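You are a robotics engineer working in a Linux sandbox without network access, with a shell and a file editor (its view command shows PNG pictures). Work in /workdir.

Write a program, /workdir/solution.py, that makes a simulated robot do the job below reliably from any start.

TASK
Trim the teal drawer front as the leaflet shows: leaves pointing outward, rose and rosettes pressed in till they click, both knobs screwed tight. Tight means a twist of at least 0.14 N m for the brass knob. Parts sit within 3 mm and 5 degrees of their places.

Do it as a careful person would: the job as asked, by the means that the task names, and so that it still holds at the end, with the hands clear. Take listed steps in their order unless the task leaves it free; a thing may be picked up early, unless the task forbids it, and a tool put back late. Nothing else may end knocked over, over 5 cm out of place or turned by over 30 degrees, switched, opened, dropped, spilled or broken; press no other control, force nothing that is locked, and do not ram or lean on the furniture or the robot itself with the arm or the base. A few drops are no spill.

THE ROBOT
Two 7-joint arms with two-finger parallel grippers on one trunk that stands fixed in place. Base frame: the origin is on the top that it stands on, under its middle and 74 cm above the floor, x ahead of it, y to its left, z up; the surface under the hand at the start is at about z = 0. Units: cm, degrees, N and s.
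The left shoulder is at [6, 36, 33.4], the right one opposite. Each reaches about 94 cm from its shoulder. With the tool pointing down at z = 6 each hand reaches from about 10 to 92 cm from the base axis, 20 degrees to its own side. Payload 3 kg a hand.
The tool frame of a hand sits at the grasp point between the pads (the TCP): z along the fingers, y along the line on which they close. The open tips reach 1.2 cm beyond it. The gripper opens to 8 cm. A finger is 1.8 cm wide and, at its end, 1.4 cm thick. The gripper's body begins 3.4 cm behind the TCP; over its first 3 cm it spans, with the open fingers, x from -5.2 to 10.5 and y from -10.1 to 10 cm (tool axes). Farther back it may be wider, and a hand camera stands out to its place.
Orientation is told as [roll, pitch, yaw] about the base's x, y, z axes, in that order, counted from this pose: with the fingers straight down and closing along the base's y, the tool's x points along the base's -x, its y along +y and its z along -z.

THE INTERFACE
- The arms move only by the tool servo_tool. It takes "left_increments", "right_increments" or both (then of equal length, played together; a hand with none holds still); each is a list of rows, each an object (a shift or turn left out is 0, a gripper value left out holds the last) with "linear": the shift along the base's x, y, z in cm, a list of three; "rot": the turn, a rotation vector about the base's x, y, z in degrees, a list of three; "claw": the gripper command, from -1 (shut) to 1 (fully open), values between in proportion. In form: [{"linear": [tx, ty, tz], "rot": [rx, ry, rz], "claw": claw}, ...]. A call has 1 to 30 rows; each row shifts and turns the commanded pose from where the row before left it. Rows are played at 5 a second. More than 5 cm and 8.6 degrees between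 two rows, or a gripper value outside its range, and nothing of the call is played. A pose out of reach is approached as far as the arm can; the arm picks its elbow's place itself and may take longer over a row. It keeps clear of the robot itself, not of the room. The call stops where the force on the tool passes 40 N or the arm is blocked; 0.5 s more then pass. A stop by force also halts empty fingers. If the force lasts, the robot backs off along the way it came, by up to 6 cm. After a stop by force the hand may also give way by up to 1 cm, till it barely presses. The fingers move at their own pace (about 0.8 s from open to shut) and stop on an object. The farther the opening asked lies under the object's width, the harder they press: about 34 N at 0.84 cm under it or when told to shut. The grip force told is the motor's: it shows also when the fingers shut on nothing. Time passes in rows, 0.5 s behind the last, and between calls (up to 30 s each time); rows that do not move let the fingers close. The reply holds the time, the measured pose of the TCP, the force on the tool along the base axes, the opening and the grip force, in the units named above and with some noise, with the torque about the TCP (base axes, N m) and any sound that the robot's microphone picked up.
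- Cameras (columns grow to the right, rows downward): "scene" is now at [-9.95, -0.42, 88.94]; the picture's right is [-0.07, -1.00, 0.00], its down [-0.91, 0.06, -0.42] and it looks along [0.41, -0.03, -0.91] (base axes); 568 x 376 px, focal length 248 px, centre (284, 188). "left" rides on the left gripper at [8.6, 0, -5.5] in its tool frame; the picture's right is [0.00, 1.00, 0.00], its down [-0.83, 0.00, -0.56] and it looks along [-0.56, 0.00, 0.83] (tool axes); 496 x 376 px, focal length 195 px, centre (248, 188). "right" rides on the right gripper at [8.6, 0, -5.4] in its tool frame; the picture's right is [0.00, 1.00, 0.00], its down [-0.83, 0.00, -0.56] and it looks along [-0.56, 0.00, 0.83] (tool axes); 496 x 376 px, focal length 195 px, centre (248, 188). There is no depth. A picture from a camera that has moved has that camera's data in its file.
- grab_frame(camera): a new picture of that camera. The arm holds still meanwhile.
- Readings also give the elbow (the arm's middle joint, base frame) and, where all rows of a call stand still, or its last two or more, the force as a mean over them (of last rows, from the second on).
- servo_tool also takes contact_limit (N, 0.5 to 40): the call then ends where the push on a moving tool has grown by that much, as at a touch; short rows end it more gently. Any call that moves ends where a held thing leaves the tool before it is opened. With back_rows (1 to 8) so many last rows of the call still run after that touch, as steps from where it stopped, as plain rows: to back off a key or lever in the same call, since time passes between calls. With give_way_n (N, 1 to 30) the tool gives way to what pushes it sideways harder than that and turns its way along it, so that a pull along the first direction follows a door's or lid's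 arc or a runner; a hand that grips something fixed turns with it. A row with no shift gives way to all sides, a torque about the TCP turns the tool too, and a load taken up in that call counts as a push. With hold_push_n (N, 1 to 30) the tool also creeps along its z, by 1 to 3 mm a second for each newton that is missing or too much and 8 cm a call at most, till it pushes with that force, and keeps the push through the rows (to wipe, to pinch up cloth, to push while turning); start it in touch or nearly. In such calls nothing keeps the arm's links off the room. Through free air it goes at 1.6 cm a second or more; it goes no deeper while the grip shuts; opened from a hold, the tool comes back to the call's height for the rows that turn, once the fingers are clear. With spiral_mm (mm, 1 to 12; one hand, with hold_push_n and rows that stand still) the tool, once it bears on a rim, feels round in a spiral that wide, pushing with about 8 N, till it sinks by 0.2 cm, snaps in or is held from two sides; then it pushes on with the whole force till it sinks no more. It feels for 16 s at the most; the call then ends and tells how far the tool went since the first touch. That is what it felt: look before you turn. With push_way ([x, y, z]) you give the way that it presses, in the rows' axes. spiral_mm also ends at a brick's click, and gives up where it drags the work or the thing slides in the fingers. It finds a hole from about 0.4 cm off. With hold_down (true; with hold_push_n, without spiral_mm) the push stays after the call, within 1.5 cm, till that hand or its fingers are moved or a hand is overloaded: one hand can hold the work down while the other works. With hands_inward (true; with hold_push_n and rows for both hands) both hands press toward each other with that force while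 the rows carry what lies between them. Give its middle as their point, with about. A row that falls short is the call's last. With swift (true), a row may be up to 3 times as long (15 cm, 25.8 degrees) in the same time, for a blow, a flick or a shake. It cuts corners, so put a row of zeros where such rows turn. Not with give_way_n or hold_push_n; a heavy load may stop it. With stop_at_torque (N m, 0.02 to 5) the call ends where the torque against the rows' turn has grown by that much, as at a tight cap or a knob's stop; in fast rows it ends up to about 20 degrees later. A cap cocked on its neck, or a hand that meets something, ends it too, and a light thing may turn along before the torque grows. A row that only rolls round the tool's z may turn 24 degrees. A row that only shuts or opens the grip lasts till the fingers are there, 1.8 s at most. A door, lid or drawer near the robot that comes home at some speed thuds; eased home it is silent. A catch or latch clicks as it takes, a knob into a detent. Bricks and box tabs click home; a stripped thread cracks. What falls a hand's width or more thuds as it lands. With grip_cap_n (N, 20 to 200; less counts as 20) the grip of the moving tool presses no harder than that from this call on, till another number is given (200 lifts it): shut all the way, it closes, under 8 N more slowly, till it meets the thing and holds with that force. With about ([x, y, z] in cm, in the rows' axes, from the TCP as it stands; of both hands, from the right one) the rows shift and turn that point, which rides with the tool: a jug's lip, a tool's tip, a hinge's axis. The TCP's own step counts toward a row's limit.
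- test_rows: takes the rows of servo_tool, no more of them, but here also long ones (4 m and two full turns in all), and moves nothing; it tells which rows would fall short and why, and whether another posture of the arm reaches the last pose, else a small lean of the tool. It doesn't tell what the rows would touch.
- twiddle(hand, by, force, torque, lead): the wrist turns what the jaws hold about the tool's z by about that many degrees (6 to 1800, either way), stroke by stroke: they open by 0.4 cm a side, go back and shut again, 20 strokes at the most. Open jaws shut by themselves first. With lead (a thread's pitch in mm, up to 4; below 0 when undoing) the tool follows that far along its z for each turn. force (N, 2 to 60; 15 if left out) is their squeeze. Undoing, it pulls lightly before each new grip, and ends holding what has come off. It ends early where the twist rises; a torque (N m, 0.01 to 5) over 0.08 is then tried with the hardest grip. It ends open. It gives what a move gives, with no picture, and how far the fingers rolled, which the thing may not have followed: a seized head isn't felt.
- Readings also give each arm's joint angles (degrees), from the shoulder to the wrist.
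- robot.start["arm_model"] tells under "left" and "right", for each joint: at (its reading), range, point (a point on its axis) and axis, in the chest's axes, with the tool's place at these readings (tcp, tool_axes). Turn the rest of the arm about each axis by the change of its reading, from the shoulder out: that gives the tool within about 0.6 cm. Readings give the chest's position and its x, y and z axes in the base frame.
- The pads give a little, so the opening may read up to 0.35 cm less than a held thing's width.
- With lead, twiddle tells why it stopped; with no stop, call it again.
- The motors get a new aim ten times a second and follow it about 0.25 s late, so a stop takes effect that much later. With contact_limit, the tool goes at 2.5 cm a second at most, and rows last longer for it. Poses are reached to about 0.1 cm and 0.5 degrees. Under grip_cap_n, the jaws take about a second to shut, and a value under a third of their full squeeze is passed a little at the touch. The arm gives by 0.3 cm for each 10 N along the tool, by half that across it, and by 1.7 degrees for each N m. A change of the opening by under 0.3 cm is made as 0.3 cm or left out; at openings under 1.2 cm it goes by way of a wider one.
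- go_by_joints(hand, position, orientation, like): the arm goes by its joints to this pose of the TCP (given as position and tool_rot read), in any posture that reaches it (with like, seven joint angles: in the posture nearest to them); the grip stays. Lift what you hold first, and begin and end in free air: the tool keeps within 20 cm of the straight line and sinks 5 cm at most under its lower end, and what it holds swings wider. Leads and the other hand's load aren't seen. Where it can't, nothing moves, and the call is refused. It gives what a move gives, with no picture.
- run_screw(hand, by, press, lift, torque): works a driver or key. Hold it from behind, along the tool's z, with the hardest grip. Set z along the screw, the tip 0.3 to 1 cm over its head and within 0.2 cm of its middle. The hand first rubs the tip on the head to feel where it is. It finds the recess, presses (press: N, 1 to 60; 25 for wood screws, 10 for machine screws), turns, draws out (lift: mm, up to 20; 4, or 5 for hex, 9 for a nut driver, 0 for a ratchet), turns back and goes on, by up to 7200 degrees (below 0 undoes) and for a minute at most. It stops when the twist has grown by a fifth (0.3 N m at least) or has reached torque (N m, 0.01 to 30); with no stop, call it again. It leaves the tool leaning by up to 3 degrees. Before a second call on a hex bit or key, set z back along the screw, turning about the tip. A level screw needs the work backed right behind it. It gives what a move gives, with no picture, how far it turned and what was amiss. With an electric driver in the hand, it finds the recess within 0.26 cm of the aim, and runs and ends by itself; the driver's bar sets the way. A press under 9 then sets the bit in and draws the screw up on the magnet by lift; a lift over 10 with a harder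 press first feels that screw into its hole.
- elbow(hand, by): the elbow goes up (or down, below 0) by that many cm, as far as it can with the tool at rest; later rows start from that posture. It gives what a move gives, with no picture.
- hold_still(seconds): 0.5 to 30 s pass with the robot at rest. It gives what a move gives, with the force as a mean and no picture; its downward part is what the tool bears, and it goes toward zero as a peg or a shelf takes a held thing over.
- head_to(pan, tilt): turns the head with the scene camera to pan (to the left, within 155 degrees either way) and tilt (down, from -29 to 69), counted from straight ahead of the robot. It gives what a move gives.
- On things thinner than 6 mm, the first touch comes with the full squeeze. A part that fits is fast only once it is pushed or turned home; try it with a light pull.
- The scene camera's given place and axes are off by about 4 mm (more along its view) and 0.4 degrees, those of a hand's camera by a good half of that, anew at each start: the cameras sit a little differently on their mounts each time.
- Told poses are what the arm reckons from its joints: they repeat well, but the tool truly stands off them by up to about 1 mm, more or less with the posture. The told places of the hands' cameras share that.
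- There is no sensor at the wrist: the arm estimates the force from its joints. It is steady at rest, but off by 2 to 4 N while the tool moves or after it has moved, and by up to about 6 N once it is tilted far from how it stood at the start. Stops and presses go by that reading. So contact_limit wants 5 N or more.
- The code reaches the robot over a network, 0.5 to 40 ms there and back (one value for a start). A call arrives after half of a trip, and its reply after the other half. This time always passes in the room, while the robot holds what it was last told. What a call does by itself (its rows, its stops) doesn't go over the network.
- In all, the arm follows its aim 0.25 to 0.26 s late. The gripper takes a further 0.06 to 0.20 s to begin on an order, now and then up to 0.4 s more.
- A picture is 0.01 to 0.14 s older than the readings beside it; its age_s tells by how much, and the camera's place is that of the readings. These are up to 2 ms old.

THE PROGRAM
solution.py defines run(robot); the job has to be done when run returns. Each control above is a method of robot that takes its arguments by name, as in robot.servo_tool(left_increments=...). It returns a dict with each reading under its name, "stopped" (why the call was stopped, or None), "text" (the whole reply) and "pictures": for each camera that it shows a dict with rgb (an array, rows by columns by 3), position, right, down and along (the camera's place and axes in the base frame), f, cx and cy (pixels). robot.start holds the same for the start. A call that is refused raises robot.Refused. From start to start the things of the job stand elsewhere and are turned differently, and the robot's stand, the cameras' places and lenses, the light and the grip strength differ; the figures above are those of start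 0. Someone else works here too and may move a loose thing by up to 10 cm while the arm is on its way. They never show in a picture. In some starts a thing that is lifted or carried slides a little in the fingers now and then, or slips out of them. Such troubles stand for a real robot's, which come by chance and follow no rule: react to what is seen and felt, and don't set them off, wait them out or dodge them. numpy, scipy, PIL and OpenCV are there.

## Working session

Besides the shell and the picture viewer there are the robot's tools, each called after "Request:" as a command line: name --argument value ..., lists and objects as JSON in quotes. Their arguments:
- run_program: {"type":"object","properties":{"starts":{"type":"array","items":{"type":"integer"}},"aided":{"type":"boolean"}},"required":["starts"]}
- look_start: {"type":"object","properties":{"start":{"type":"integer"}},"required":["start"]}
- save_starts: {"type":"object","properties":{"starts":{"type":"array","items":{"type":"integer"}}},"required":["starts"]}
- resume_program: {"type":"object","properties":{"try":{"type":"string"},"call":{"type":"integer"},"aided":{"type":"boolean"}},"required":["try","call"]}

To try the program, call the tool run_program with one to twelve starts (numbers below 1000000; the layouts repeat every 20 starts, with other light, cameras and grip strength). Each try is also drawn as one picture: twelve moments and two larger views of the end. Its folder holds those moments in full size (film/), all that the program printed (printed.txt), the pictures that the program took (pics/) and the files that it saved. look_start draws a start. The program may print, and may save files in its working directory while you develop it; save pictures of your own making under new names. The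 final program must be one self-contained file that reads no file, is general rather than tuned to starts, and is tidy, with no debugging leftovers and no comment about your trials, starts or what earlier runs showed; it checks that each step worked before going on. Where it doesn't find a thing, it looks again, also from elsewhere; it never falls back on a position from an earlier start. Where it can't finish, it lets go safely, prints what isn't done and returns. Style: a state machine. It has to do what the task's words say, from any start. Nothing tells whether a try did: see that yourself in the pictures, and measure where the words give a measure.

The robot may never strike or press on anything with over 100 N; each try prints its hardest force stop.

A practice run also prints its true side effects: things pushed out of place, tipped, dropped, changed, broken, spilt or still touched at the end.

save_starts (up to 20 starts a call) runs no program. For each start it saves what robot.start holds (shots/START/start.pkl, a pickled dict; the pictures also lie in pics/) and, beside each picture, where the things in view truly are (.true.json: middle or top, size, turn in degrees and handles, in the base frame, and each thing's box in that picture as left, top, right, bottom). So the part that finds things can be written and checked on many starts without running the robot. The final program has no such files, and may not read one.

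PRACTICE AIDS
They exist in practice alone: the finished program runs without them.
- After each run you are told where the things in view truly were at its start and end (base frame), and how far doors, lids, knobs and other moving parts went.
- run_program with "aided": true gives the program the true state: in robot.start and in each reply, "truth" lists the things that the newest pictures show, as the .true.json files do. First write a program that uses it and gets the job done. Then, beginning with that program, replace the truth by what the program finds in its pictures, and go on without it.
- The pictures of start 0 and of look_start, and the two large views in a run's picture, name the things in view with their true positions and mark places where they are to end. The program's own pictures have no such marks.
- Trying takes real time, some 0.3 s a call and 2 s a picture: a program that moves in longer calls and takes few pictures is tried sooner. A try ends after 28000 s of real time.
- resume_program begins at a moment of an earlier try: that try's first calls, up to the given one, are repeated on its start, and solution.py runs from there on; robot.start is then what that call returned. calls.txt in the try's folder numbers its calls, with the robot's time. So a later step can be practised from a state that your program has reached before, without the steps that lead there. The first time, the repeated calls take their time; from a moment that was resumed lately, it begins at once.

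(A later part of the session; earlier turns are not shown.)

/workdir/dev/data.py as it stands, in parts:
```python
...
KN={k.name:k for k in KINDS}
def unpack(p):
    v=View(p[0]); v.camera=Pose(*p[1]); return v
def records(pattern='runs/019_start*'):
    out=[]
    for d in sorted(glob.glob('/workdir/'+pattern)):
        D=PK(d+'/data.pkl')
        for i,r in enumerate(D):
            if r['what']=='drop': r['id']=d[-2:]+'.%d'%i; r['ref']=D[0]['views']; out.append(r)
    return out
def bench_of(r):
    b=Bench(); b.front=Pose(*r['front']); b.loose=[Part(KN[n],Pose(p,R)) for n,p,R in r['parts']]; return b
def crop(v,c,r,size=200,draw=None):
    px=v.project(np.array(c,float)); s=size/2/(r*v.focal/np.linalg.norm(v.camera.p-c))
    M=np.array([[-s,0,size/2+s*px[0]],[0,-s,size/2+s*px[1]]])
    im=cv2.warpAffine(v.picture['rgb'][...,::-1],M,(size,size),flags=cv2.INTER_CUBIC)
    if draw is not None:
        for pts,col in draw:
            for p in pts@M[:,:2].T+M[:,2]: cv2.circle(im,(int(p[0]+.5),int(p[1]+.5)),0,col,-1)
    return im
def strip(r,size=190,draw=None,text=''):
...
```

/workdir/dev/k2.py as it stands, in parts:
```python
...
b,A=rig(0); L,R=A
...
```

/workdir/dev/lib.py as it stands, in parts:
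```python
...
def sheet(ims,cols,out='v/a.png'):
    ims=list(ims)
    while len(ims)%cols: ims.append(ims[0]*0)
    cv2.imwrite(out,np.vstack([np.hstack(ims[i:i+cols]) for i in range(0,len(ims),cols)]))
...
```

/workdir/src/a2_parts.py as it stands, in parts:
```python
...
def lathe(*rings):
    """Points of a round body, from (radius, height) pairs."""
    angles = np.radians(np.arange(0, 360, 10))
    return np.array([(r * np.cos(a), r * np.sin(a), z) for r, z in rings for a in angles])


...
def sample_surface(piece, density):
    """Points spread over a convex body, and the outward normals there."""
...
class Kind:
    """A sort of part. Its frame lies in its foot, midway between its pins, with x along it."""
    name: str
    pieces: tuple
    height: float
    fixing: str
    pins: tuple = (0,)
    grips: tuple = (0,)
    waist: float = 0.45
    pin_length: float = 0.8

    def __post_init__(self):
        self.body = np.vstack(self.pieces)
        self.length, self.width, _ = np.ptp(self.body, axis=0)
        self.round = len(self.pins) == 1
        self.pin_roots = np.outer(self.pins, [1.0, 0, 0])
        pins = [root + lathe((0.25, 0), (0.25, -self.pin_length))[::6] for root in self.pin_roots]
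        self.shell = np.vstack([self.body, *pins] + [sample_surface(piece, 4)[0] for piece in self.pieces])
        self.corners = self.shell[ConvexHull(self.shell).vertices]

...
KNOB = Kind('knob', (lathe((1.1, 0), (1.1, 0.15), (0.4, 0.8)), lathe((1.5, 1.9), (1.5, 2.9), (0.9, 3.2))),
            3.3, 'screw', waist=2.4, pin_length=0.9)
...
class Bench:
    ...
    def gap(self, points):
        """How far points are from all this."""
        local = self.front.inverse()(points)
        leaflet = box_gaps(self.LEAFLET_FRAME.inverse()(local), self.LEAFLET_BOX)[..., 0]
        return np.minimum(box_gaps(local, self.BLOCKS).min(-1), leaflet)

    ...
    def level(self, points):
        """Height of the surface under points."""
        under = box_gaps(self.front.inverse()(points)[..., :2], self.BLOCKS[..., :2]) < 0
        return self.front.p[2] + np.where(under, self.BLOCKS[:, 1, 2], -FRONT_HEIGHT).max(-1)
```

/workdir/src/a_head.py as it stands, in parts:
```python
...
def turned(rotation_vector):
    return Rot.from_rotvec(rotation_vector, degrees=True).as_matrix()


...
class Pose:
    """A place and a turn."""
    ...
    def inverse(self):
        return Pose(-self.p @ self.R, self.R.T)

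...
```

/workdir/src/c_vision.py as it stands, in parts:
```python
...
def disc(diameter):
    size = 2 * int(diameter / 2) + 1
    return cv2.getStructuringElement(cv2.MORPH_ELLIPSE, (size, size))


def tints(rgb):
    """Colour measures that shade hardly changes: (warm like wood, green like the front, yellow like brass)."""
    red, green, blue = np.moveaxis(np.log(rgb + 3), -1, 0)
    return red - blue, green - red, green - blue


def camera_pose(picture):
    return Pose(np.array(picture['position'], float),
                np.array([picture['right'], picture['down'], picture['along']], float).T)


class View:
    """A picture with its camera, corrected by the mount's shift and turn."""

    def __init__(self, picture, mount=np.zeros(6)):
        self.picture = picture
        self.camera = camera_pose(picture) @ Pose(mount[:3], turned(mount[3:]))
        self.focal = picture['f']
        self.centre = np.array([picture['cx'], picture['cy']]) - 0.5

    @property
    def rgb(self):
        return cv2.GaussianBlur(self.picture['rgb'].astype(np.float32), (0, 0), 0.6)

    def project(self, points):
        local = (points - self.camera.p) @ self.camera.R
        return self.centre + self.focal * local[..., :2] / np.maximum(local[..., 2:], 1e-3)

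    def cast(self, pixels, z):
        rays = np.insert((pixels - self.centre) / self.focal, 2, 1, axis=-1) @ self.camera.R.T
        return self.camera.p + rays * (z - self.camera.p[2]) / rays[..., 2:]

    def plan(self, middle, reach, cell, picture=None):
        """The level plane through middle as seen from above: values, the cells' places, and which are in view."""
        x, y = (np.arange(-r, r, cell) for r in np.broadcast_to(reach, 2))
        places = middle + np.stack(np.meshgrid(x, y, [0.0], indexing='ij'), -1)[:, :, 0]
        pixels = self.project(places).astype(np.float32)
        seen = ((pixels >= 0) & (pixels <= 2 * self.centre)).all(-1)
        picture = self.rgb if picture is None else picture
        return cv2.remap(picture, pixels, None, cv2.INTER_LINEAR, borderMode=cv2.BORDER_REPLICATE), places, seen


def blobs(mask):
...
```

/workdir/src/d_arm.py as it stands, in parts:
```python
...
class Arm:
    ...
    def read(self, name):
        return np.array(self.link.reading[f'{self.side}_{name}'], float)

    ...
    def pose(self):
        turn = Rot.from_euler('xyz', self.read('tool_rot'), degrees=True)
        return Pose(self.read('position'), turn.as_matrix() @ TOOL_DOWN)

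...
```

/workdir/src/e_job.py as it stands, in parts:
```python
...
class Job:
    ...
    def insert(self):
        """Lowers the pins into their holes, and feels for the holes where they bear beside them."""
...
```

```bash
cd /workdir && cat > dev/s1.py <<'E'
exec(open('/workdir/dev/data.py').read())
R=[r for r in records() if r['target'] and r['views']]
print(len(R))
from collections import Counter
print(Counter(r['kind'] for r in R))
for r in R:
    t=r['target']; b=bench_of(r); c=np.array(t['centre'])
    print(r['id'],r['kind'],np.round(b.front.inverse()(c),1),'tilt',t['tilt'],'yaw',t['yaw'],t['foot_top_z'],'lev',round(float(b.level(c)),2),len(r['views']))
print(R[0]['target'])
for k in ('rose','leaf','rosette','long moulding','short moulding','knob'):
    ims=[strip(r,150) for r in R if r['kind']==k]
    sheet(ims,2,'v/d_%s.png'%k.split()[0])
E
python3 dev/s1.py
```

```text
83
Counter({'rosette': 21, 'knob': 16, 'long moulding': 14, 'short moulding': 13, 'leaf': 11, 'rose': 8})
20.1 rose [  2.1 -12.2   1.7] tilt 0 yaw -88.0 [3.3, 6.7] lev 3.29 4
20.2 leaf [5.4 6.6 0.9] tilt 39 yaw -73.0 [2.7, 5.7] lev 3.29 4
20.3 leaf [-5.8  7.3  1. ] tilt 0 yaw 85.0 [3.3, 5.3] lev 3.29 4
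20.5 rosette [  2.2 -23.9   0. ] tilt 0 yaw -90.0 [1.9, 4.6] lev 2.69 4
20.6 rosette [ -5.4 -30.9   0. ] tilt 0 yaw -90.0 [1.9, 4.6] lev 2.69 4
20.7 rosette [  5.3 -28.4   0.8] tilt 0 yaw -89.0 [2.7, 5.4] lev 2.69 4
20.8 long moulding [11.3 38.5  0.3] tilt 130 yaw -65.0 [2.4, 4.9] lev 2.69 4
20.10 short moulding [ 6.2 20.1 -0.9] tilt 42 yaw 0.0 [1.2, 3.7] lev 1.49 4
20.11 short moulding [-4.6 23.1  0.5] tilt 0 yaw 91.0 [2.7, 4.9] lev 2.69 4
20.12 knob [ 12.5 -19.4   0.3] tilt 180 yaw -163.0 [1.5, 5.7] lev 1.49 4
20.13 knob [ 15.  -28.6   0.3] tilt 180 yaw -147.0 [1.5, 5.7] lev 1.49 4
21.1 rose [  7.7 -14.1   1.7] tilt 21 yaw -90.0 [2.4, 7.5] lev 3.3 4
21.2 leaf [ 13.5 -10.6  -0.8] tilt 90 yaw 120.0 [0.5, 4.4] lev 1.5 4
21.3 rosette [-3.5  5.2  1.3] tilt 31 yaw -94.0 [2.4, 6.7] lev 3.3 4
21.4 rosette [ -5.7 -23.9  -0. ] tilt 0 yaw -90.0 [1.9, 4.6] lev 2.7 4
21.5 rosette [ -0.  -26.9   0.8] tilt 0 yaw -90.0 [2.7, 5.4] lev 2.7 4
21.6 rosette [ -5.7 -30.9  -0. ] tilt 0 yaw -90.0 [1.9, 4.6] lev 2.7 2
21.7 long moulding [-11.   18.9  -1.1] tilt 91 yaw 7.0 [0.0, 4.4] lev 0.0 4
21.8 long moulding [ 2.7 21.9  0.2] tilt 64 yaw 0.0 [2.4, 4.6] lev 2.7 4
21.9 short moulding [ 9.5 30.3  0.5] tilt 0 yaw 0.0 [2.7, 4.9] lev 2.7 4
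21.10 short moulding [-1.4 23.6 -0.3] tilt 0 yaw 0.0 [1.9, 4.1] lev 2.7 4
21.11 knob [ 8.1 10.2  2.1] tilt 0 yaw -90.0 [3.3, 7.5] lev 3.3 4
21.12 knob [ 17.9 -28.8   0.3] tilt 0 yaw -90.0 [1.5, 5.7] lev 1.5 4
22.1 rose [ 11.6 -28.2   1.3] tilt 136 yaw -116.0 [1.7, 7.7] lev 2.77 4
22.2 leaf [3.4 5.  0.9] tilt 0 yaw -58.0 [3.3, 5.3] lev 3.37 4
22.3 leaf [16.4 22.6 -0.9] tilt 180 yaw 25.0 [1.5, 3.5] lev 1.57 4
22.4 rosette [ -2.6 -10.6   1.2] tilt 31 yaw -94.0 [2.3, 6.8] lev 3.37 4
22.5 rosette [ 14.1 -19.4  -0.5] tilt 0 yaw -91.0 [1.5, 4.2] lev 1.57 4
22.6 rosette [ -6.4 -20.6  -0.6] tilt 32 yaw -92.0 [0.8, 4.7] lev 1.57 4
22.7 long moulding [ 6.5 20.2 -0.9] tilt 133 yaw 0.0 [1.2, 3.7] lev 1.57 4
22.8 long moulding [ 0.  30.8  0.4] tilt 180 yaw -14.0 [2.7, 4.9] lev 2.77 4
22.9 short moulding [-1.7 28.4 -0.4] tilt 0 yaw 0.0 [1.9, 4.1] lev 2.77 4
22.10 knob [11.7 -5.4  0.3] tilt 153 yaw 151.0 [0.9, 6.5] lev 1.57 4
22.11 knob [  2.8 -32.6   1.4] tilt 0 yaw -89.0 [2.7, 6.9] lev 2.77 4
23.1 rose [  1.9 -14.9   1.7] tilt 0 yaw -90.0 [3.3, 6.7] lev 3.32 4
23.2 leaf [-3.4 12.2  0.9] tilt 39 yaw -21.0 [2.7, 5.7] lev 3.32 4
23.3 leaf [ 7.2 13.9  1. ] tilt 0 yaw 55.0 [3.3, 5.3] lev 3.32 4
23.4 rosette [ -2.3 -28.7   0.8] tilt 0 yaw -90.0 [2.7, 5.4] lev 2.72 4
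23.5 rosette [25.2 -4.3 -1.2] tilt 88 yaw -77.0 [0.0, 4.3] lev 0.02 2
23.6 rosette [ -5.6 -38.   -0. ] tilt 0 yaw -90.0 [1.9, 4.6] lev 2.72 4
23.7 long moulding [-8.1 22.5 -0.9] tilt 13 yaw -28.0 [-0.3, 5.2] lev 1.52 4
23.8 long moulding [ 5.3 33.6  0.5] tilt 180 yaw 16.0 [2.7, 4.9] lev 2.72 4
23.10 short moulding [12.  -2.  -1.1] tilt 90 yaw -88.0 [1.5, 2.9] lev 1.52 4
23.11 knob [ 22.  -36.9   0.3] tilt 0 yaw -90.0 [1.5, 5.7] lev 1.52 4
23.12 knob [  6.6 -34.2   1.5] tilt 180 yaw 105.0 [2.7, 6.9] lev 2.72 4
24.1 rose [  2.1 -19.7   0.9] tilt 129 yaw 152.0 [0.7, 7.7] lev 1.53 4
24.2 leaf [ 1.2 12.   1. ] tilt 0 yaw -40.0 [3.3, 5.3] lev 3.33 4
24.3 rosette [-8.4 -3.8  1.4] tilt 0 yaw -90.0 [3.3, 6.0] lev 3.33 4
24.4 rosette [ -5.3 -28.5   0.8] tilt 0 yaw -90.0 [2.7, 5.4] lev 2.73 4
24.6 rosette [ -5.5 -29.7   0.7] tilt 31 yaw -89.0 [1.8, 6.1] lev 2.73 4
24.7 long moulding [-1.4 19.8 -0.9] tilt 130 yaw 0.0 [1.2, 3.7] lev 1.53 4
24.8 short moulding [4.6 1.  1.1] tilt 0 yaw 0.0 [3.3, 5.5] lev 3.33 4
24.9 short moulding [13.7 13.8 -0.7] tilt 0 yaw 0.0 [1.5, 3.7] lev 1.53 4
24.10 knob [ 10.9 -14.7   0.3] tilt 0 yaw -89.0 [1.5, 5.7] lev 1.53 4
24.11 knob [ 14.2 -28.4  -0.5] tilt 78 yaw -125.0 [0.3, 5.3] lev 1.53 4
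25.1 rose [-10.5 -24.4  -0. ] tilt 143 yaw 72.0 [0.0, 6.7] lev 1.51 4
25.2 leaf [13.3 19.  -0.8] tilt 0 yaw 0.0 [1.5, 3.5] lev 1.51 4
25.3 rosette [-3.5  5.6  1.4] tilt 0 yaw -90.0 [3.3, 6.0] lev 3.31 4
25.5 rosette [ 6.  -9.9  0.6] tilt 0 yaw -91.0 [2.5, 5.2] lev 3.31 4
25.6 long moulding [ 7.6 26.6  0.1] tilt 90 yaw 14.0 [2.7, 4.1] lev 2.71 4
25.7 long moulding [ 2.1 16.5  0.9] tilt 130 yaw -43.0 [3.0, 5.5] lev 3.31 4
25.9 short moulding [-1.5 23.4 -0.3] tilt 0 yaw -2.0 [1.9, 4.1] lev 2.71 4
25.10 knob [-3.8 -6.6  2.1] tilt 0 yaw -91.0 [3.3, 7.5] lev 3.31 4
25.11 knob [  9.6 -27.6   1.5] tilt 0 yaw -90.0 [2.7, 6.9] lev 2.71 4
26.1 rose [  6.3 -28.7   1.3] tilt 144 yaw -157.0 [1.3, 7.8] lev 2.74 4
26.2 leaf [ 7.5 14.2  1. ] tilt 0 yaw -39.0 [3.3, 5.3] lev 3.34 4
26.3 rosette [ -7.7 -14.1   1.3] tilt 31 yaw -88.0 [2.4, 6.7] lev 3.34 4
26.4 long moulding [13.1 30.3 -0.1] tilt 6 yaw 1.0 [1.3, 5.1] lev 2.74 4
26.5 long moulding [3.6 4.9 1.1] tilt 0 yaw -73.0 [3.3, 5.5] lev 3.34 4
26.6 short moulding [ 5.4 24.4  0.5] tilt 0 yaw 1.0 [2.7, 4.9] lev 2.74 4
26.7 short moulding [-0.2  9.9  1.1] tilt 12 yaw -2.0 [2.5, 6.3] lev 3.34 4
26.8 knob [-13.1  11.5  -2. ] tilt 78 yaw -91.0 [-0.8, 3.5] lev 0.04 4
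26.9 knob [ 13.2 -19.8   0.3] tilt 0 yaw -91.0 [1.5, 5.7] lev 1.54 4
27.1 rose [ -2.6 -25.5   1.2] tilt 144 yaw -99.0 [1.3, 7.9] lev 2.76 4
27.2 leaf [17.  26.1 -0.9] tilt 180 yaw -126.0 [1.5, 3.5] lev 1.56 4
27.3 rosette [  0.3 -13.8   1.3] tilt 0 yaw -88.0 [3.3, 6.0] lev 3.36 4
27.4 rosette [ 18.6 -15.3  -0.6] tilt 31 yaw -120.0 [0.6, 4.9] lev 1.56 4
27.5 long moulding [-18.8   2.7  -2.7] tilt 90 yaw 67.0 [0.0, 1.4] lev 0.06 4
27.6 long moulding [-0.3 27.1  0.2] tilt 130 yaw -2.0 [2.4, 4.9] lev 2.76 4
27.7 short moulding [-1.4 28.7 -0.4] tilt 0 yaw -2.0 [1.9, 4.1] lev 2.76 4
27.8 short moulding [-1.4 23.6 -0.4] tilt 0 yaw 0.0 [1.9, 4.1] lev 2.76 4
27.9 knob [ 13.9 -27.1  -0.6] tilt 78 yaw -132.0 [0.3, 5.3] lev 1.56 4
27.10 knob [  6.3 -22.8   1.4] tilt 0 yaw -90.0 [2.7, 6.9] lev 2.76 4
{'name': 'large cast rose', 'centre': [28.0, -14.8, 5.0], 'size': [4.6, 4.6, 3.4], 'yaw': -88.0, 'tilt': 0, 'foot_top_z': [3.3, 6.7]}
```

View /workdir/v/d_rosette.png

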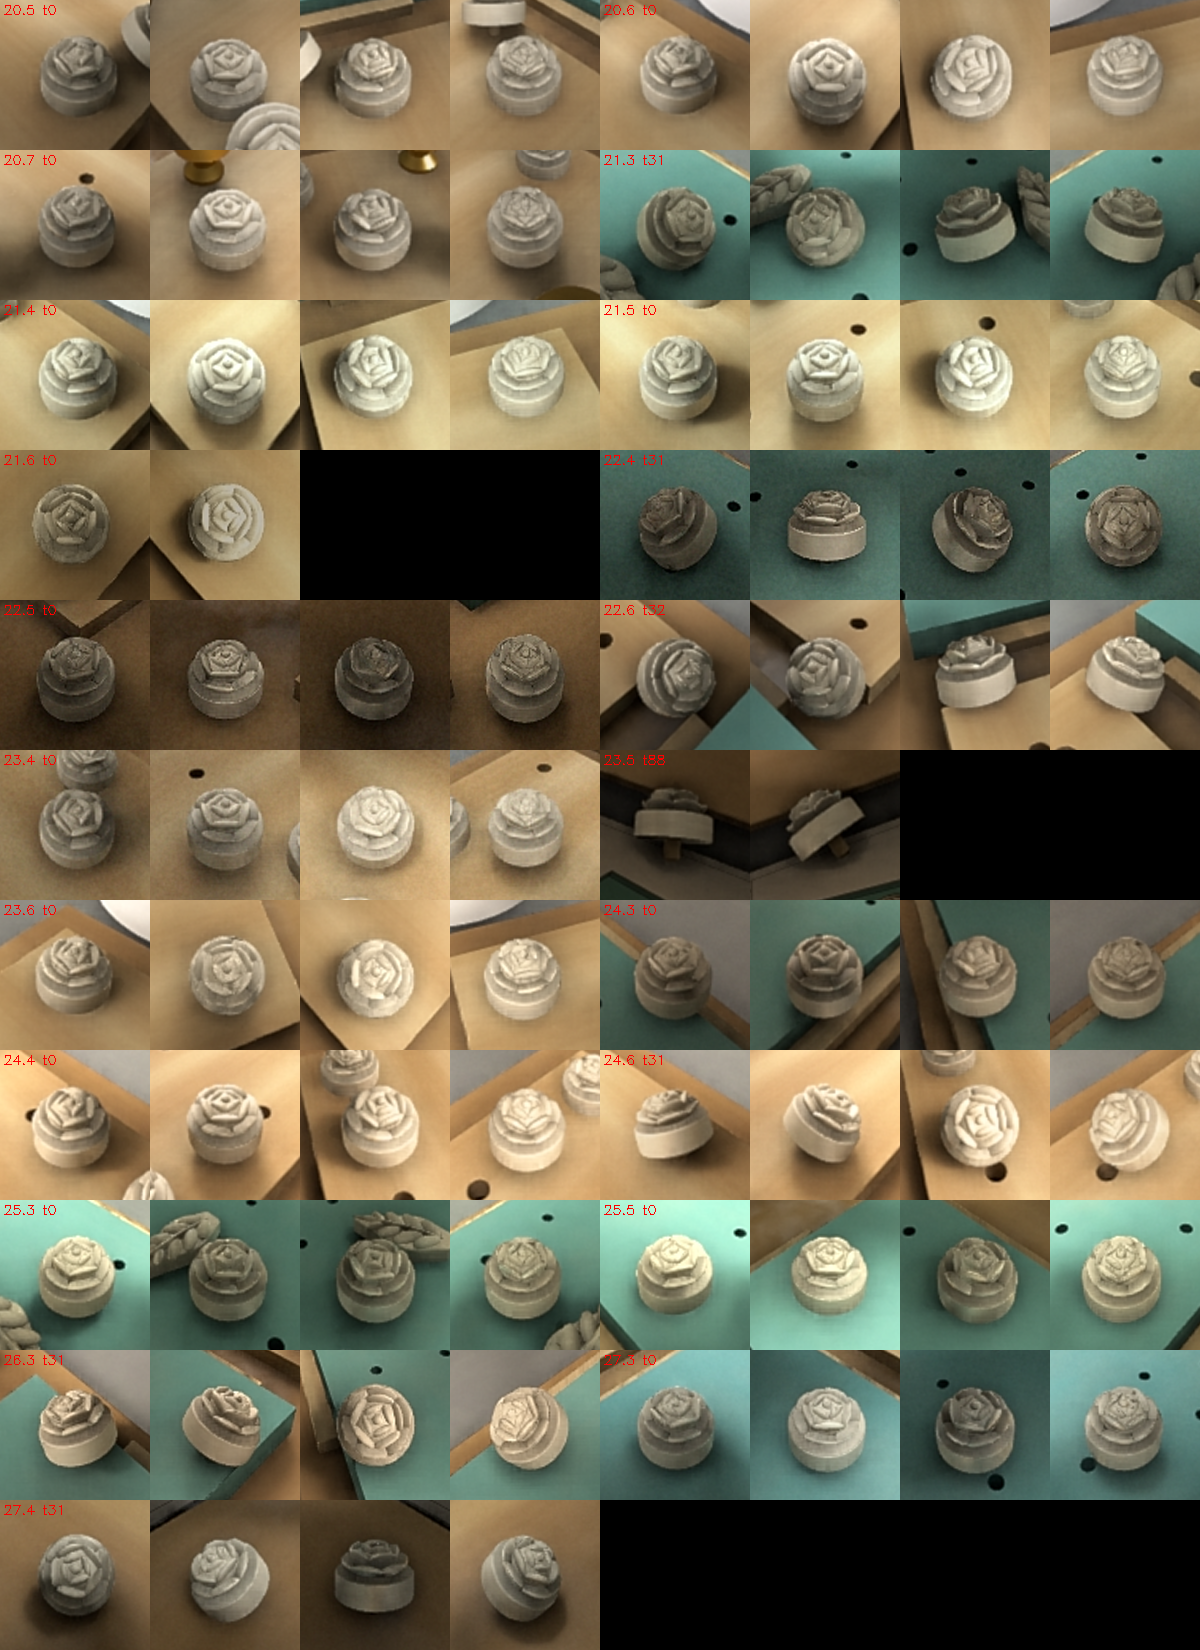

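View /workdir/v/d_knob.png

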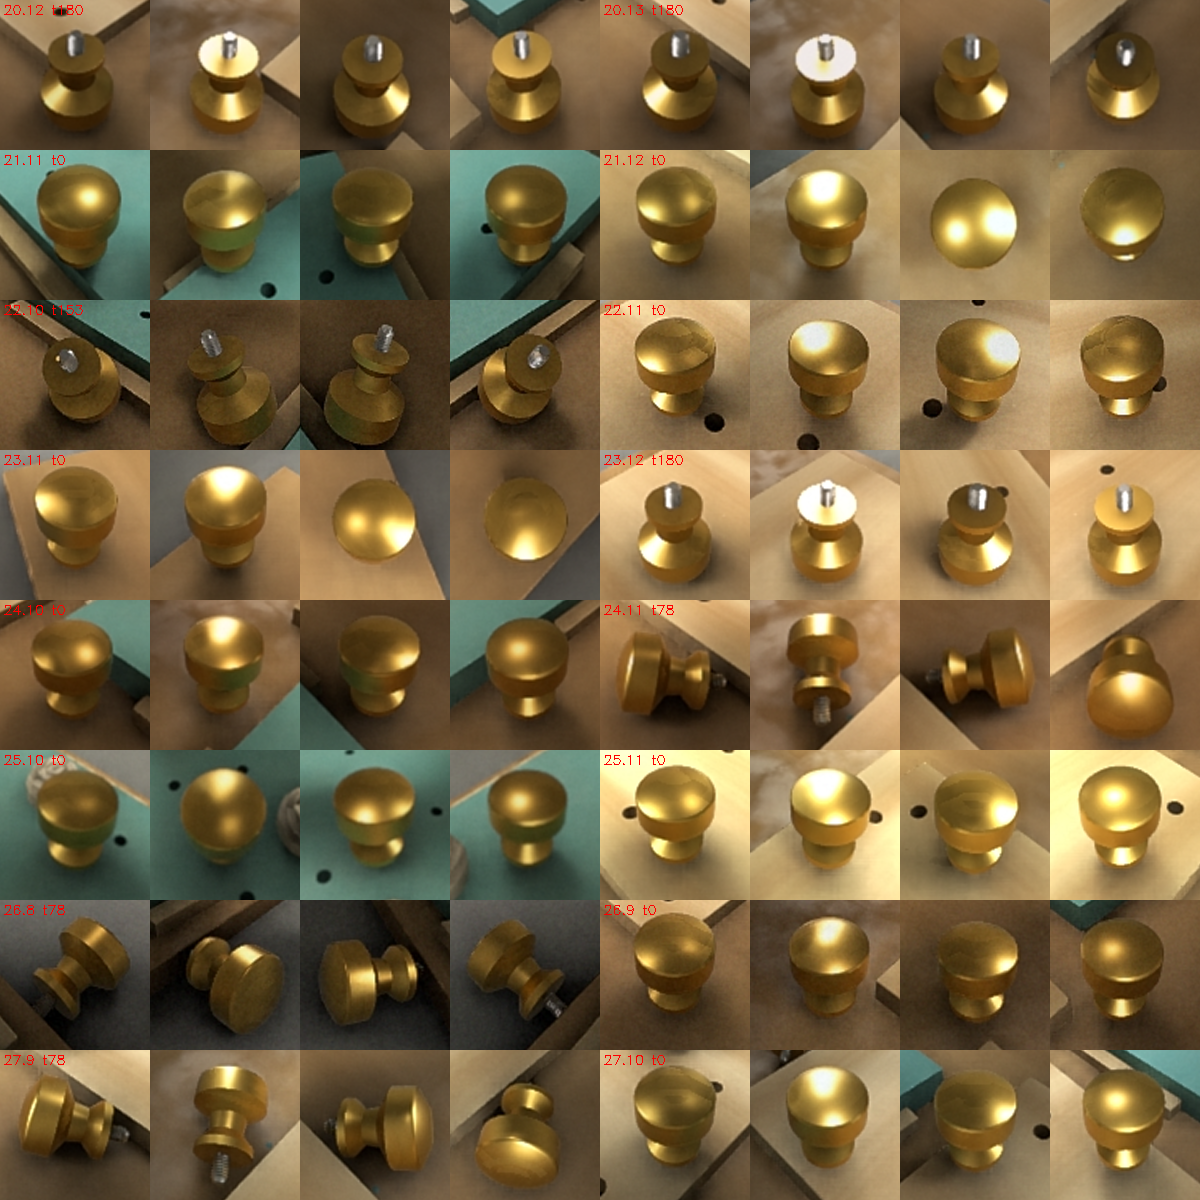

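View /workdir/v/d_long.png

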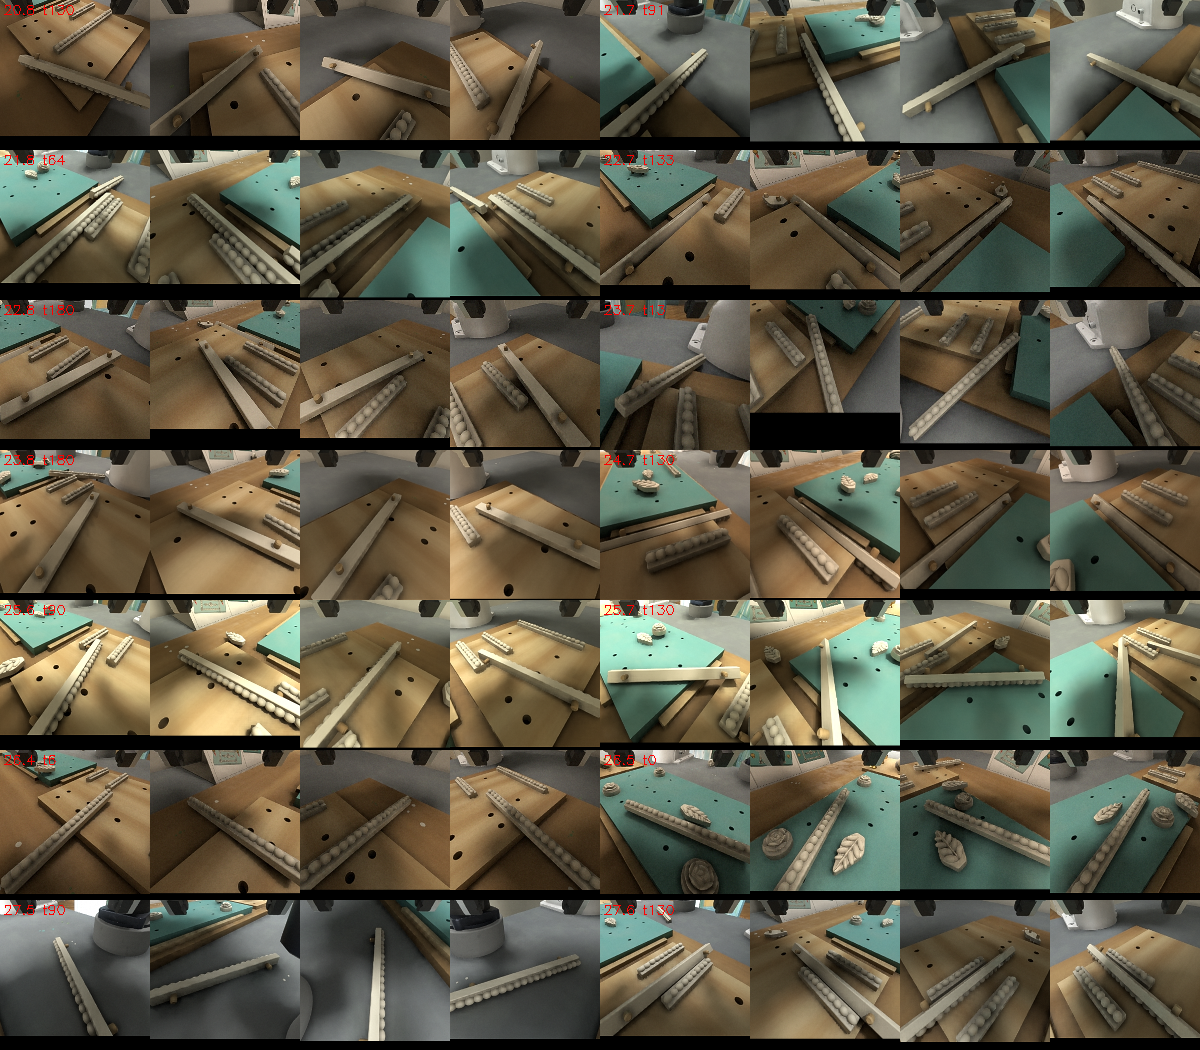

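```bash
cd /workdir && cat > dev/s2.py <<'E'
exec(open('/workdir/dev/data.py').read())
R=[r for r in records() if r['target'] and r['views']]
seen=set()
def tint_of(v,parts):
    pts=np.vstack([p.pose(lathe((0.25,0.8*p.kind.height))[::6]) for p in parts if p.kind is not KNOB])
    px=v.project(pts); px=px[((px>3)&(px<2*v.centre-3)).all(1)].round().astype(int)
    return [np.median(t[px[:,1],px[:,0]]).round(2) for t in tints(v.rgb)],len(px)
for r in R:
    b=bench_of(r)
    if r['id'][:2] in seen and r['kind']!='knob': continue
    seen.add(r['id'][:2])
    c=np.array(r['target']['centre'])
    own=[]
    for p in r['views']:
        v=unpack(p); px=v.project(c+np.random.randn(40,3)*.25).round().astype(int); own.append([np.median(t[px[:,1],px[:,0]]) for t in tints(v.rgb)])
    print(r['id'],r['kind'],[tint_of(unpack(p),b.parts) for p in r['rest']],'own',np.round(np.median(own,0),2), 'y',round(c[1]))
E
python3 dev/s2.py | sed 's/np.float32//g'
```

```text
20.1 rose [([(0.23), (-0.08), (0.15)], 60), ([(0.19), (-0.07), (0.12)], 36), ([(0.25), (-0.09), (0.16)], 24)] own [ 0.21 -0.07  0.14] y -15Traceback (most recent call last):
  File "/workdir/dev/s2.py", line 16, in <module>
    print(r['id'],r['kind'],[tint_of(unpack(p),b.parts) for p in r['rest']],'own',np.round(np.median(own,0),2), 'y',round(c[1]))
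                             ~~~~~~~^^^^^^^^^^^^^^^^^^^
  File "/workdir/dev/s2.py", line 5, in tint_of
    pts=np.vstack([p.pose(lathe((0.25,0.8*p.kind.height))[::6]) for p in parts if p.kind is not KNOB])
    return _nx.concatenate(arrs, 0, dtype=dtype, casting=casting)
           ~~~~~~~~~~~~~~~^^^^^^^^^^^^^^^^^^^^^^^^^^^^^^^^^^^^^^^
ValueError: need at least one array to concatenate
```

```bash
cd /workdir && cat > dev/s2.py <<'E'
exec(open('/workdir/dev/data.py').read())
R=[r for r in records() if r['target'] and r['views']]
T={}
def tint_of(v,parts):
    pts=np.vstack([p.pose(lathe((0.25,0.8*p.kind.height))[::6]) for p in parts if p.kind is not KNOB])
    px=v.project(pts); px=px[((px>3)&(px<2*v.centre-3)).all(1)].round().astype(int)
    return np.array([np.median(t[px[:,1],px[:,0]]) for t in tints(v.rgb)],float)
for r in R:
    b=bench_of(r)
    if r['id'][:2] not in T: T[r['id'][:2]]=[tint_of(unpack(p),b.parts) for p in r['ref']]; print(np.round(T[r['id'][:2]],2).tolist())
    c=np.array(r['target']['centre'])
    own=[]
    for p in r['views']:
        v=unpack(p); px=v.project(c+np.random.randn(40,3)*.25).round().astype(int); own.append([np.median(t[px[:,1],px[:,0]]) for t in tints(v.rgb)])
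    side=1+int(np.argmin([abs(unpack(p).focal-v.focal) for p in r['ref'][1:]]))
    print('   ',r['id'],r['kind'][:7],side,np.round(np.median(own,0)-T[r['id'][:2]][side],2),end='' if int(r['id'][3:])%2 else '\n')
E
python3 dev/s2.py
```

```text
[[0.23, -0.08, 0.15], [0.2, -0.07, 0.13], [0.25, -0.09, 0.16]]
    20.1 rose 1 [0.02 0.   0.02]    20.2 leaf 1 [0.02 0.01 0.04]
    20.3 leaf 1 [0.02 0.   0.02]    20.5 rosette 1 [0.02 0.   0.02]    20.6 rosette 1 [-0.01  0.01 -0.  ]
    20.7 rosette 1 [0.   0.01 0.01]    20.8 long mo 1 [ 0.15 -0.05  0.11]
    20.10 short m 1 [0.02 0.01 0.03]
    20.11 short m 1 [0.01 0.   0.02]    20.12 knob 1 [ 0.94 -0.21  0.72]
    20.13 knob 1 [ 1.02 -0.23  0.79][[0.23, -0.04, 0.19], [0.2, -0.03, 0.16], [0.28, -0.07, 0.21]]
    21.1 rose 1 [0.02 0.01 0.03]    21.2 leaf 1 [ 0.13 -0.03  0.1 ]
    21.3 rosette 1 [0.03 0.01 0.03]    21.4 rosette 1 [-0.04  0.02 -0.01]
    21.5 rosette 1 [-0.02  0.02 -0.  ]    21.6 rosette 1 [ 0.13 -0.05  0.08]
    21.7 long mo 1 [0.02 0.   0.03]    21.8 long mo 1 [0.01 0.01 0.03]
    21.9 short m 1 [ 0.06 -0.02  0.05]    21.10 short m 1 [ 0.04 -0.    0.04]
    21.11 knob 1 [ 0.93 -0.17  0.78]    21.12 knob 1 [ 0.79 -0.16  0.64]
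[[0.3, -0.12, 0.17], [0.28, -0.11, 0.18], [0.2, -0.06, 0.14]]
    22.1 rose 1 [0.02 0.   0.02]    22.2 leaf 1 [0.01 0.01 0.02]
    22.3 leaf 1 [0.03 0.01 0.04]    22.4 rosette 1 [0.02 0.01 0.03]
    22.5 rosette 1 [ 0.05 -0.    0.05]    22.6 rosette 1 [-0.05  0.03 -0.02]
    22.7 long mo 1 [0.02 0.01 0.03]    22.8 long mo 1 [-0.01  0.02  0.01]
    22.9 short m 1 [ 0.04 -0.    0.04]    22.10 knob 1 [ 0.98 -0.19  0.8 ]
    22.11 knob 1 [ 1.   -0.2   0.81][[0.29, -0.1, 0.19], [0.26, -0.09, 0.16], [0.21, -0.07, 0.14]]
    23.1 rose 1 [ 0.03 -0.01  0.02]    23.2 leaf 1 [ 0.05 -0.01  0.05]
    23.3 leaf 1 [ 0.03 -0.01  0.04]    23.4 rosette 1 [-0.01  0.01  0.  ]
    23.5 rosette 1 [ 0.09 -0.02  0.07]    23.6 rosette 1 [0.   0.   0.01]
    23.7 long mo 1 [-0.02  0.02  0.  ]    23.8 long mo 1 [ 0.06 -0.01  0.05]
    23.10 short m 1 [ 0.13 -0.05  0.09]
    23.11 knob 1 [ 0.92 -0.2   0.72]    23.12 knob 1 [ 1.08 -0.25  0.81]
[[0.34, -0.14, 0.21], [0.34, -0.14, 0.21], [0.29, -0.12, 0.17]]
    24.1 rose 1 [0.02 0.01 0.02]    24.2 leaf 1 [0.02 0.   0.02]
    24.3 rosette 1 [ 0.02 -0.    0.03]    24.4 rosette 1 [-0.02  0.01 -0.  ]
    24.6 rosette 1 [-0.04  0.03 -0.02]
    24.7 long mo 1 [0.01 0.   0.02]    24.8 short m 1 [-0.    0.01  0.02]
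    24.9 short m 1 [ 0.04 -0.01  0.03]    24.10 knob 1 [ 0.87 -0.15  0.82]
    24.11 knob 1 [ 0.99 -0.24  0.75][[0.35, -0.14, 0.22], [0.23, -0.04, 0.19], [0.27, -0.08, 0.19]]
    25.1 rose 1 [ 0.06 -0.05  0.02]    25.2 leaf 1 [ 0.06 -0.02  0.04]
    25.3 rosette 1 [ 0.05 -0.01  0.05]    25.5 rosette 1 [ 0.05 -0.01  0.04]    25.6 long mo 1 [ 0.1  -0.04  0.06]
    25.7 long mo 1 [ 0.07 -0.03  0.05]    25.9 short m 1 [ 0.07 -0.03  0.05]    25.10 knob 1 [ 0.92 -0.22  0.73]
    25.11 knob 1 [ 0.93 -0.2   0.73][[0.39, -0.16, 0.23], [0.3, -0.11, 0.2], [0.31, -0.12, 0.2]]
    26.1 rose 1 [-0.    0.01  0.01]    26.2 leaf 1 [0.01 0.   0.01]
    26.3 rosette 1 [ 0.03 -0.02  0.01]    26.4 long mo 1 [ 0.04 -0.01  0.03]
    26.5 long mo 1 [-0.01  0.01  0.01]    26.6 short m 1 [0.02 0.   0.02]
    26.7 short m 1 [-0.01  0.01  0.01]    26.8 knob 1 [ 1.02 -0.21  0.82]
    26.9 knob 1 [ 1.06 -0.23  0.84][[0.17, -0.05, 0.12], [0.17, -0.05, 0.12], [0.15, -0.06, 0.09]]
    27.1 rose 1 [-0.02  0.01 -0.01]    27.2 leaf 1 [0.03 0.   0.03]
    27.3 rosette 1 [0.02 0.01 0.02]    27.4 rosette 1 [0.03 0.   0.03]
    27.5 long mo 1 [-0.02  0.02  0.  ]    27.6 long mo 1 [0.04 0.   0.04]
    27.7 short m 1 [ 0.05 -0.01  0.04]    27.8 short m 1 [ 0.05 -0.01  0.05]
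    27.9 knob 1 [ 1.04 -0.22  0.83]    27.10 knob 1 [ 0.87 -0.18  0.68]
```

```bash
cd /workdir && cat > src/c3_lying.py <<'E'
# ---------------------------------------------------------------- finding a part that lies anyhow

SMOOTH, CARVED, PIN = range(3)
BEARINGS = np.array(list(product(range(-4, 5), repeat=3))) + 0.01


def cast_tints(view, parts):
    """The tints that the cast parts have in this camera."""
    tops = np.vstack([part.pose(lathe((0.25, 0.8 * part.kind.height))) for part in parts if part.kind is not KNOB])
    columns, rows = view.project(tops[view.shows(tops)]).round().astype(int).T
    return np.median(np.array(tints(view.rgb))[:, rows, columns], axis=1)


class Skin:
    """Points all over a kind of part: their normals, areas and looks, and the bearings from which they show."""

    def __init__(self, kind, count):
        pins = [root + lathe((0.25, 0), (0.25, -kind.pin_length))[::3] for root in kind.pin_roots]
        pieces = [*kind.pieces, *pins]
        density = count / sum(ConvexHull(piece).area for piece in kind.pieces)
        samples = [sample_surface(piece, density * (1 if piece[:, 2].max() > 0 else 4)) for piece in pieces]
        self.points, self.normals = (np.vstack(column) for column in zip(*samples))
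        heights = self.points[:, 2]
        self.looks = np.select([heights < -0.01, heights > kind.plinth], [PIN, CARVED], SMOOTH)
        self.areas = np.where(self.looks == PIN, 0.25, 1) * 4 / count
        self.shows = ~np.any([self.meets(piece, BEARINGS) for piece in pieces], axis=0)
        self.covers = np.any([self.meets(piece, -BEARINGS) for piece in kind.pieces], axis=0) & (self.looks == PIN)

    def meets(self, piece, bearings):
        """Whether the ray from each point along each bearing runs through a convex piece."""
        planes = np.unique(ConvexHull(piece).equations.round(3), axis=0)
        enter, leave = np.full((2, len(self.points), len(bearings)), [[[0.03]], [[np.inf]]])
        for *normal, offset in planes:
            slopes = bearings @ normal + 1e-9
            crossing = -(self.points @ normal + offset + 0.02)[:, None] / slopes
            enter = np.where(slopes < 0, np.maximum(enter, crossing), enter)
            leave = np.where(slopes > 0, np.minimum(leave, crossing), leave)
        return enter < leave


class Evidence:
    """What each pixel of a view says, from -1 to 1, about showing a stray part of some kind."""

    def __init__(self, view, kind, bench):
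        self.view = view
        rgb = view.rgb
        warm, _, yellow = (tint - bias for tint, bias in zip(tints(cv2.GaussianBlur(rgb, (0, 0), 0.6)), view.bias))
        pixels = np.stack(np.meshgrid(*map(np.arange, rgb.shape[1::-1])), -1)
        self.ground = bench.hit(view.camera.p, view.rays(pixels))
        light = np.log(rgb.mean(-1) + 8)
        if kind is KNOB:
            body = np.maximum(np.clip((yellow - 0.52) / 0.1, -1, 1), np.clip((rgb[..., 0] - 245) / 10, -1, 0))
            pin, relief = np.clip((0.15 - warm) / 0.1, -1, 1), 0
        else:
            table = cv2.dilate((self.ground[..., 2] < 0.5).astype(np.uint8), disc(9))
            body = np.clip(np.minimum(warm + np.where(table, 0.12, 0.25), 0.15 - warm) / 0.06, -1, 1)
            pin = np.clip((warm - 0.15) / 0.1, -1, 0.5)
            rough = cv2.medianBlur(np.abs(light - cv2.GaussianBlur(light, (0, 0), 1.5)).astype(np.float32), 5)
            relief = 0.3 * np.clip(rough / 0.015 - 1, -1, 1) * (body > 0)
        trust = np.clip(rgb.mean(-1) / 15 - 0.5, 0, 1).astype(np.float32)
        for part in bench.parts:
            if view.shows(part.pose.p):
                hull = cv2.convexHull(view.project(part.pose(part.kind.corners)).round().astype(np.int32))
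                cv2.fillConvexPoly(trust, hull, 0)
                cv2.polylines(trust, [hull], True, 0, 3)
        self.body = body * trust
        depth = np.linalg.norm(self.ground - view.camera.p, axis=-1)
        self.layers = np.dstack([(body - relief) * trust, (body + relief) * trust, pin * trust, depth]).astype(np.float32)

    def support(self, skin, places, turns):
        """How well the picture bears out a part at each of many poses: about 1 at best."""
        points = places[:, None] + skin.points @ turns.transpose(0, 2, 1)
        rays = (self.view.camera.p - places)[:, None] @ turns - skin.points
        ranges = np.sqrt(np.einsum('pnk,pnk->pn', rays, rays))
        bearings = (np.rint(rays * (4 / ranges[..., None])) @ [81, 9, 1] + 364).astype(int)
        each = np.arange(len(skin.points))
        values = cv2.remap(self.layers, self.view.project(points).astype(np.float32), None, cv2.INTER_LINEAR)
        odds = values[:, each, skin.looks] - skin.covers[each, bearings] * values[..., SMOOTH]
        facing = np.maximum(np.einsum('pnk,nk->pn', rays, skin.normals), 0) / ranges
        return (odds * facing * skin.shows[each, bearings] * (ranges < values[..., 3] + 0.5)) @ skin.areas


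def fit_lying(sights, kind, bench, spots, rng):
    """(support, pose) of a part that lies near one of the spots, for the best poses that differ."""
    coarse, fine = Skin(kind, 120), Skin(kind, 600)
    middle = kind.corners.mean(0) * [0, 0, 1]

    def support(skin, centres, turns):
        places = centres - turns @ middle
        gaps = bench.gap(places[:, None] + coarse.points[coarse.looks != PIN] @ turns.transpose(0, 2, 1)).min(1)
        return np.mean([sight.support(skin, places, turns) for sight in sights], 0) - np.maximum(-0.15 - gaps, 0)

    count = 6000
    turns = Rot.random(count, rng)
    if not kind.round:
        turns = Rot.from_euler('ZYX', rng.uniform(-1, 1, (count, 3)) * [180, 6, 180], degrees=True)
    turns = turns.as_matrix()
    centres = spots[rng.integers(len(spots), size=count)] + rng.normal(0, 0.3, (count, 3))
    best = np.argsort(-support(coarse, centres, turns))[:60]
    centres, turns = centres[best], turns[best]
    for skin, kept, strides in ((coarse, 60, np.geomspace(0.6, 0.15, 12)), (fine, 12, np.geomspace(0.2, 0.03, 16))):
        centres, turns = centres[:kept], turns[:kept]
        for stride in strides:
            steps = rng.normal(0, stride, (kept, 16, 6)) * (rng.random((kept, 16, 6)) < 0.5) * (np.arange(16) > 0)[:, None]
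            swings = steps[..., 3:] * 120 / [kind.width, kind.length, kind.length]
            tried = (centres[:, None] + steps[..., :3]).reshape(-1, 3), (turns[:, None] @ turned(swings.reshape(-1, 3)).reshape(kept, 16, 3, 3)).reshape(-1, 3, 3)
            scores = support(skin, *tried).reshape(kept, 16)
            order = np.argsort(-scores.max(1))
            centres, turns = (values[16 * order + scores.argmax(1)[order]] for values in tried)
    return [(score, Pose(centre - turn @ middle, turn)) for score, centre, turn in zip(np.sort(scores.max(1))[::-1], centres, turns)]
E
python3 - <<'E'
import re
s=open('/workdir/src/c_vision.py').read()
s=s.replace('''    """A picture with its camera, corrected by the mount's shift and turn."""

    def __init__(self, picture, mount=np.zeros(6)):
        self.picture = picture
''','''    """A picture with its camera, corrected by the mount's shift and turn; bias are the tints of cast parts in it."""

    def __init__(self, picture, mount=np.zeros(6), bias=np.zeros(3)):
        self.picture, self.bias = picture, bias
''')
s=s.replace('''    def cast(self, pixels, z):
        rays = np.insert((pixels - self.centre) / self.focal, 2, 1, axis=-1) @ self.camera.R.T
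        return self.camera.p + rays * (z - self.camera.p[2]) / rays[..., 2:]
''','''    def shows(self, points):
        return (np.abs(self.project(points) - self.centre) < self.centre).all(-1)

    def rays(self, pixels):
        return np.insert((pixels - self.centre) / self.focal, 2, 1, axis=-1) @ self.camera.R.T
''')
s=s.replace('''        seen = ((pixels >= 0) & (pixels <= 2 * self.centre)).all(-1)
        picture = self.rgb if picture is None else picture
        return cv2.remap(picture, pixels, None, cv2.INTER_LINEAR, borderMode=cv2.BORDER_REPLICATE), places, seen
''','''        picture = self.rgb if picture is None else picture
        values = cv2.remap(picture, pixels, None, cv2.INTER_LINEAR, borderMode=cv2.BORDER_REPLICATE)
        return values, places, self.shows(places)
''')
open('/workdir/src/c_vision.py','w').write(s)
s=open('/workdir/src/a2_parts.py').read()
s=s.replace("    pin_length: float = 0.8\n","    pin_length: float = 0.8\n    plinth: float = 0.8\n")
s+='''
    def hit(self, eye, rays):
        """Where rays from eye first meet the blocks; far away if they miss them."""
        local = (rays @ self.front.R + 1e-9).astype(np.float32)
        nearest = np.full(rays.shape[:-1], 300, np.float32)
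        for low, high in (self.BLOCKS - self.front.inverse()(eye)).astype(np.float32):
            enter, leave = np.minimum(low / local, high / local).max(-1), np.maximum(low / local, high / local).min(-1)
            nearest = np.where((0 < enter) & (enter < leave), np.minimum(nearest, enter), nearest)
        return eye + nearest[..., None] * rays
'''
s=s.replace("\n\n\n    def hit","\n\n    def hit")
open('/workdir/src/a2_parts.py','w').write(s)
E
grep -n "\.cast(" src/*.py dev/*.py; tail -22 src/a2_parts.py
cat >> dev/data.py <<'E'
_T={}
def biased(r,p,first):
    v=unpack(p); key=r['id'][:2]
    if key not in _T: _T[key]=[(camera_pose(x[0]).inverse()@Pose(*x[1]),cast_tints(unpack(x),bench_of(first).parts)) for x in r['ref']]
    m=camera_pose(p[0]).inverse()@Pose(*p[1])
    v.bias=min(_T[key],key=lambda t:np.linalg.norm(t[0].p-m.p))[1]; return v
def tilt_of(p): return np.degrees(np.arccos(np.clip(p.R[2,2],-1,1)))
def centre_of(k,p): return p(np.array([0,0,(k.height-k.pin_length)/2]))
E
cat > dev/s3.py <<'E'
exec(open('/workdir/dev/data.py').read())
R=records(); F={}
for r in R: F.setdefault(r['id'][:2],r)
ims=[]
for r in R:
    if r['id'] in sys.argv[1:]:
        k=KN[r['kind']]; b=bench_of(r); row=[]
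        for p in r['views'][:4]:
            v=biased(r,p,F[r['id'][:2]]); t=time.time(); e=Evidence(v,k,b)
            row.append(crop(v,r['target']['centre'],k.length/2+1.6,150))
            v.picture=dict(v.picture,rgb=np.clip(128+100*e.layers[...,[2,1,0]],0,255).astype(np.uint8)); row.append(crop(v,r['target']['centre'],k.length/2+1.6,150))
        ims.append(np.hstack(row))
print(time.time()-t)
sheet(ims,1)
E
python3 dev/s3.py 20.7 21.2 21.3 22.1 23.10 25.1 24.8 22.6 24.11 20.12
```

```text
        local = self.front.inverse()(points)
        leaflet = box_gaps(self.LEAFLET_FRAME.inverse()(local), self.LEAFLET_BOX)[..., 0]
        return np.minimum(box_gaps(local, self.BLOCKS).min(-1), leaflet)

    def above(self, tool, load):
        """The tool raised till it and its load, given as points in its frame, clear all parts."""
        return tool.raised(self.front.p[2] + CARRY_HEIGHT - tool(np.vstack([HAND_CORNERS, load]))[:, 2].min())

    def level(self, points):
        """Height of the surface under points."""
        under = box_gaps(self.front.inverse()(points)[..., :2], self.BLOCKS[..., :2]) < 0
        return self.front.p[2] + np.where(under, self.BLOCKS[:, 1, 2], -FRONT_HEIGHT).max(-1)


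    def hit(self, eye, rays):
        """Where rays from eye first meet the blocks; far away if they miss them."""
        local = (rays @ self.front.R + 1e-9).astype(np.float32)
        nearest = np.full(rays.shape[:-1], 300, np.float32)
        for low, high in (self.BLOCKS - self.front.inverse()(eye)).astype(np.float32):
            enter, leave = np.minimum(low / local, high / local).max(-1), np.maximum(low / local, high / local).min(-1)
            nearest = np.where((0 < enter) & (enter < leave), np.minimum(nearest, enter), nearest)
        return eye + nearest[..., None] * rays
0.11873650550842285
```

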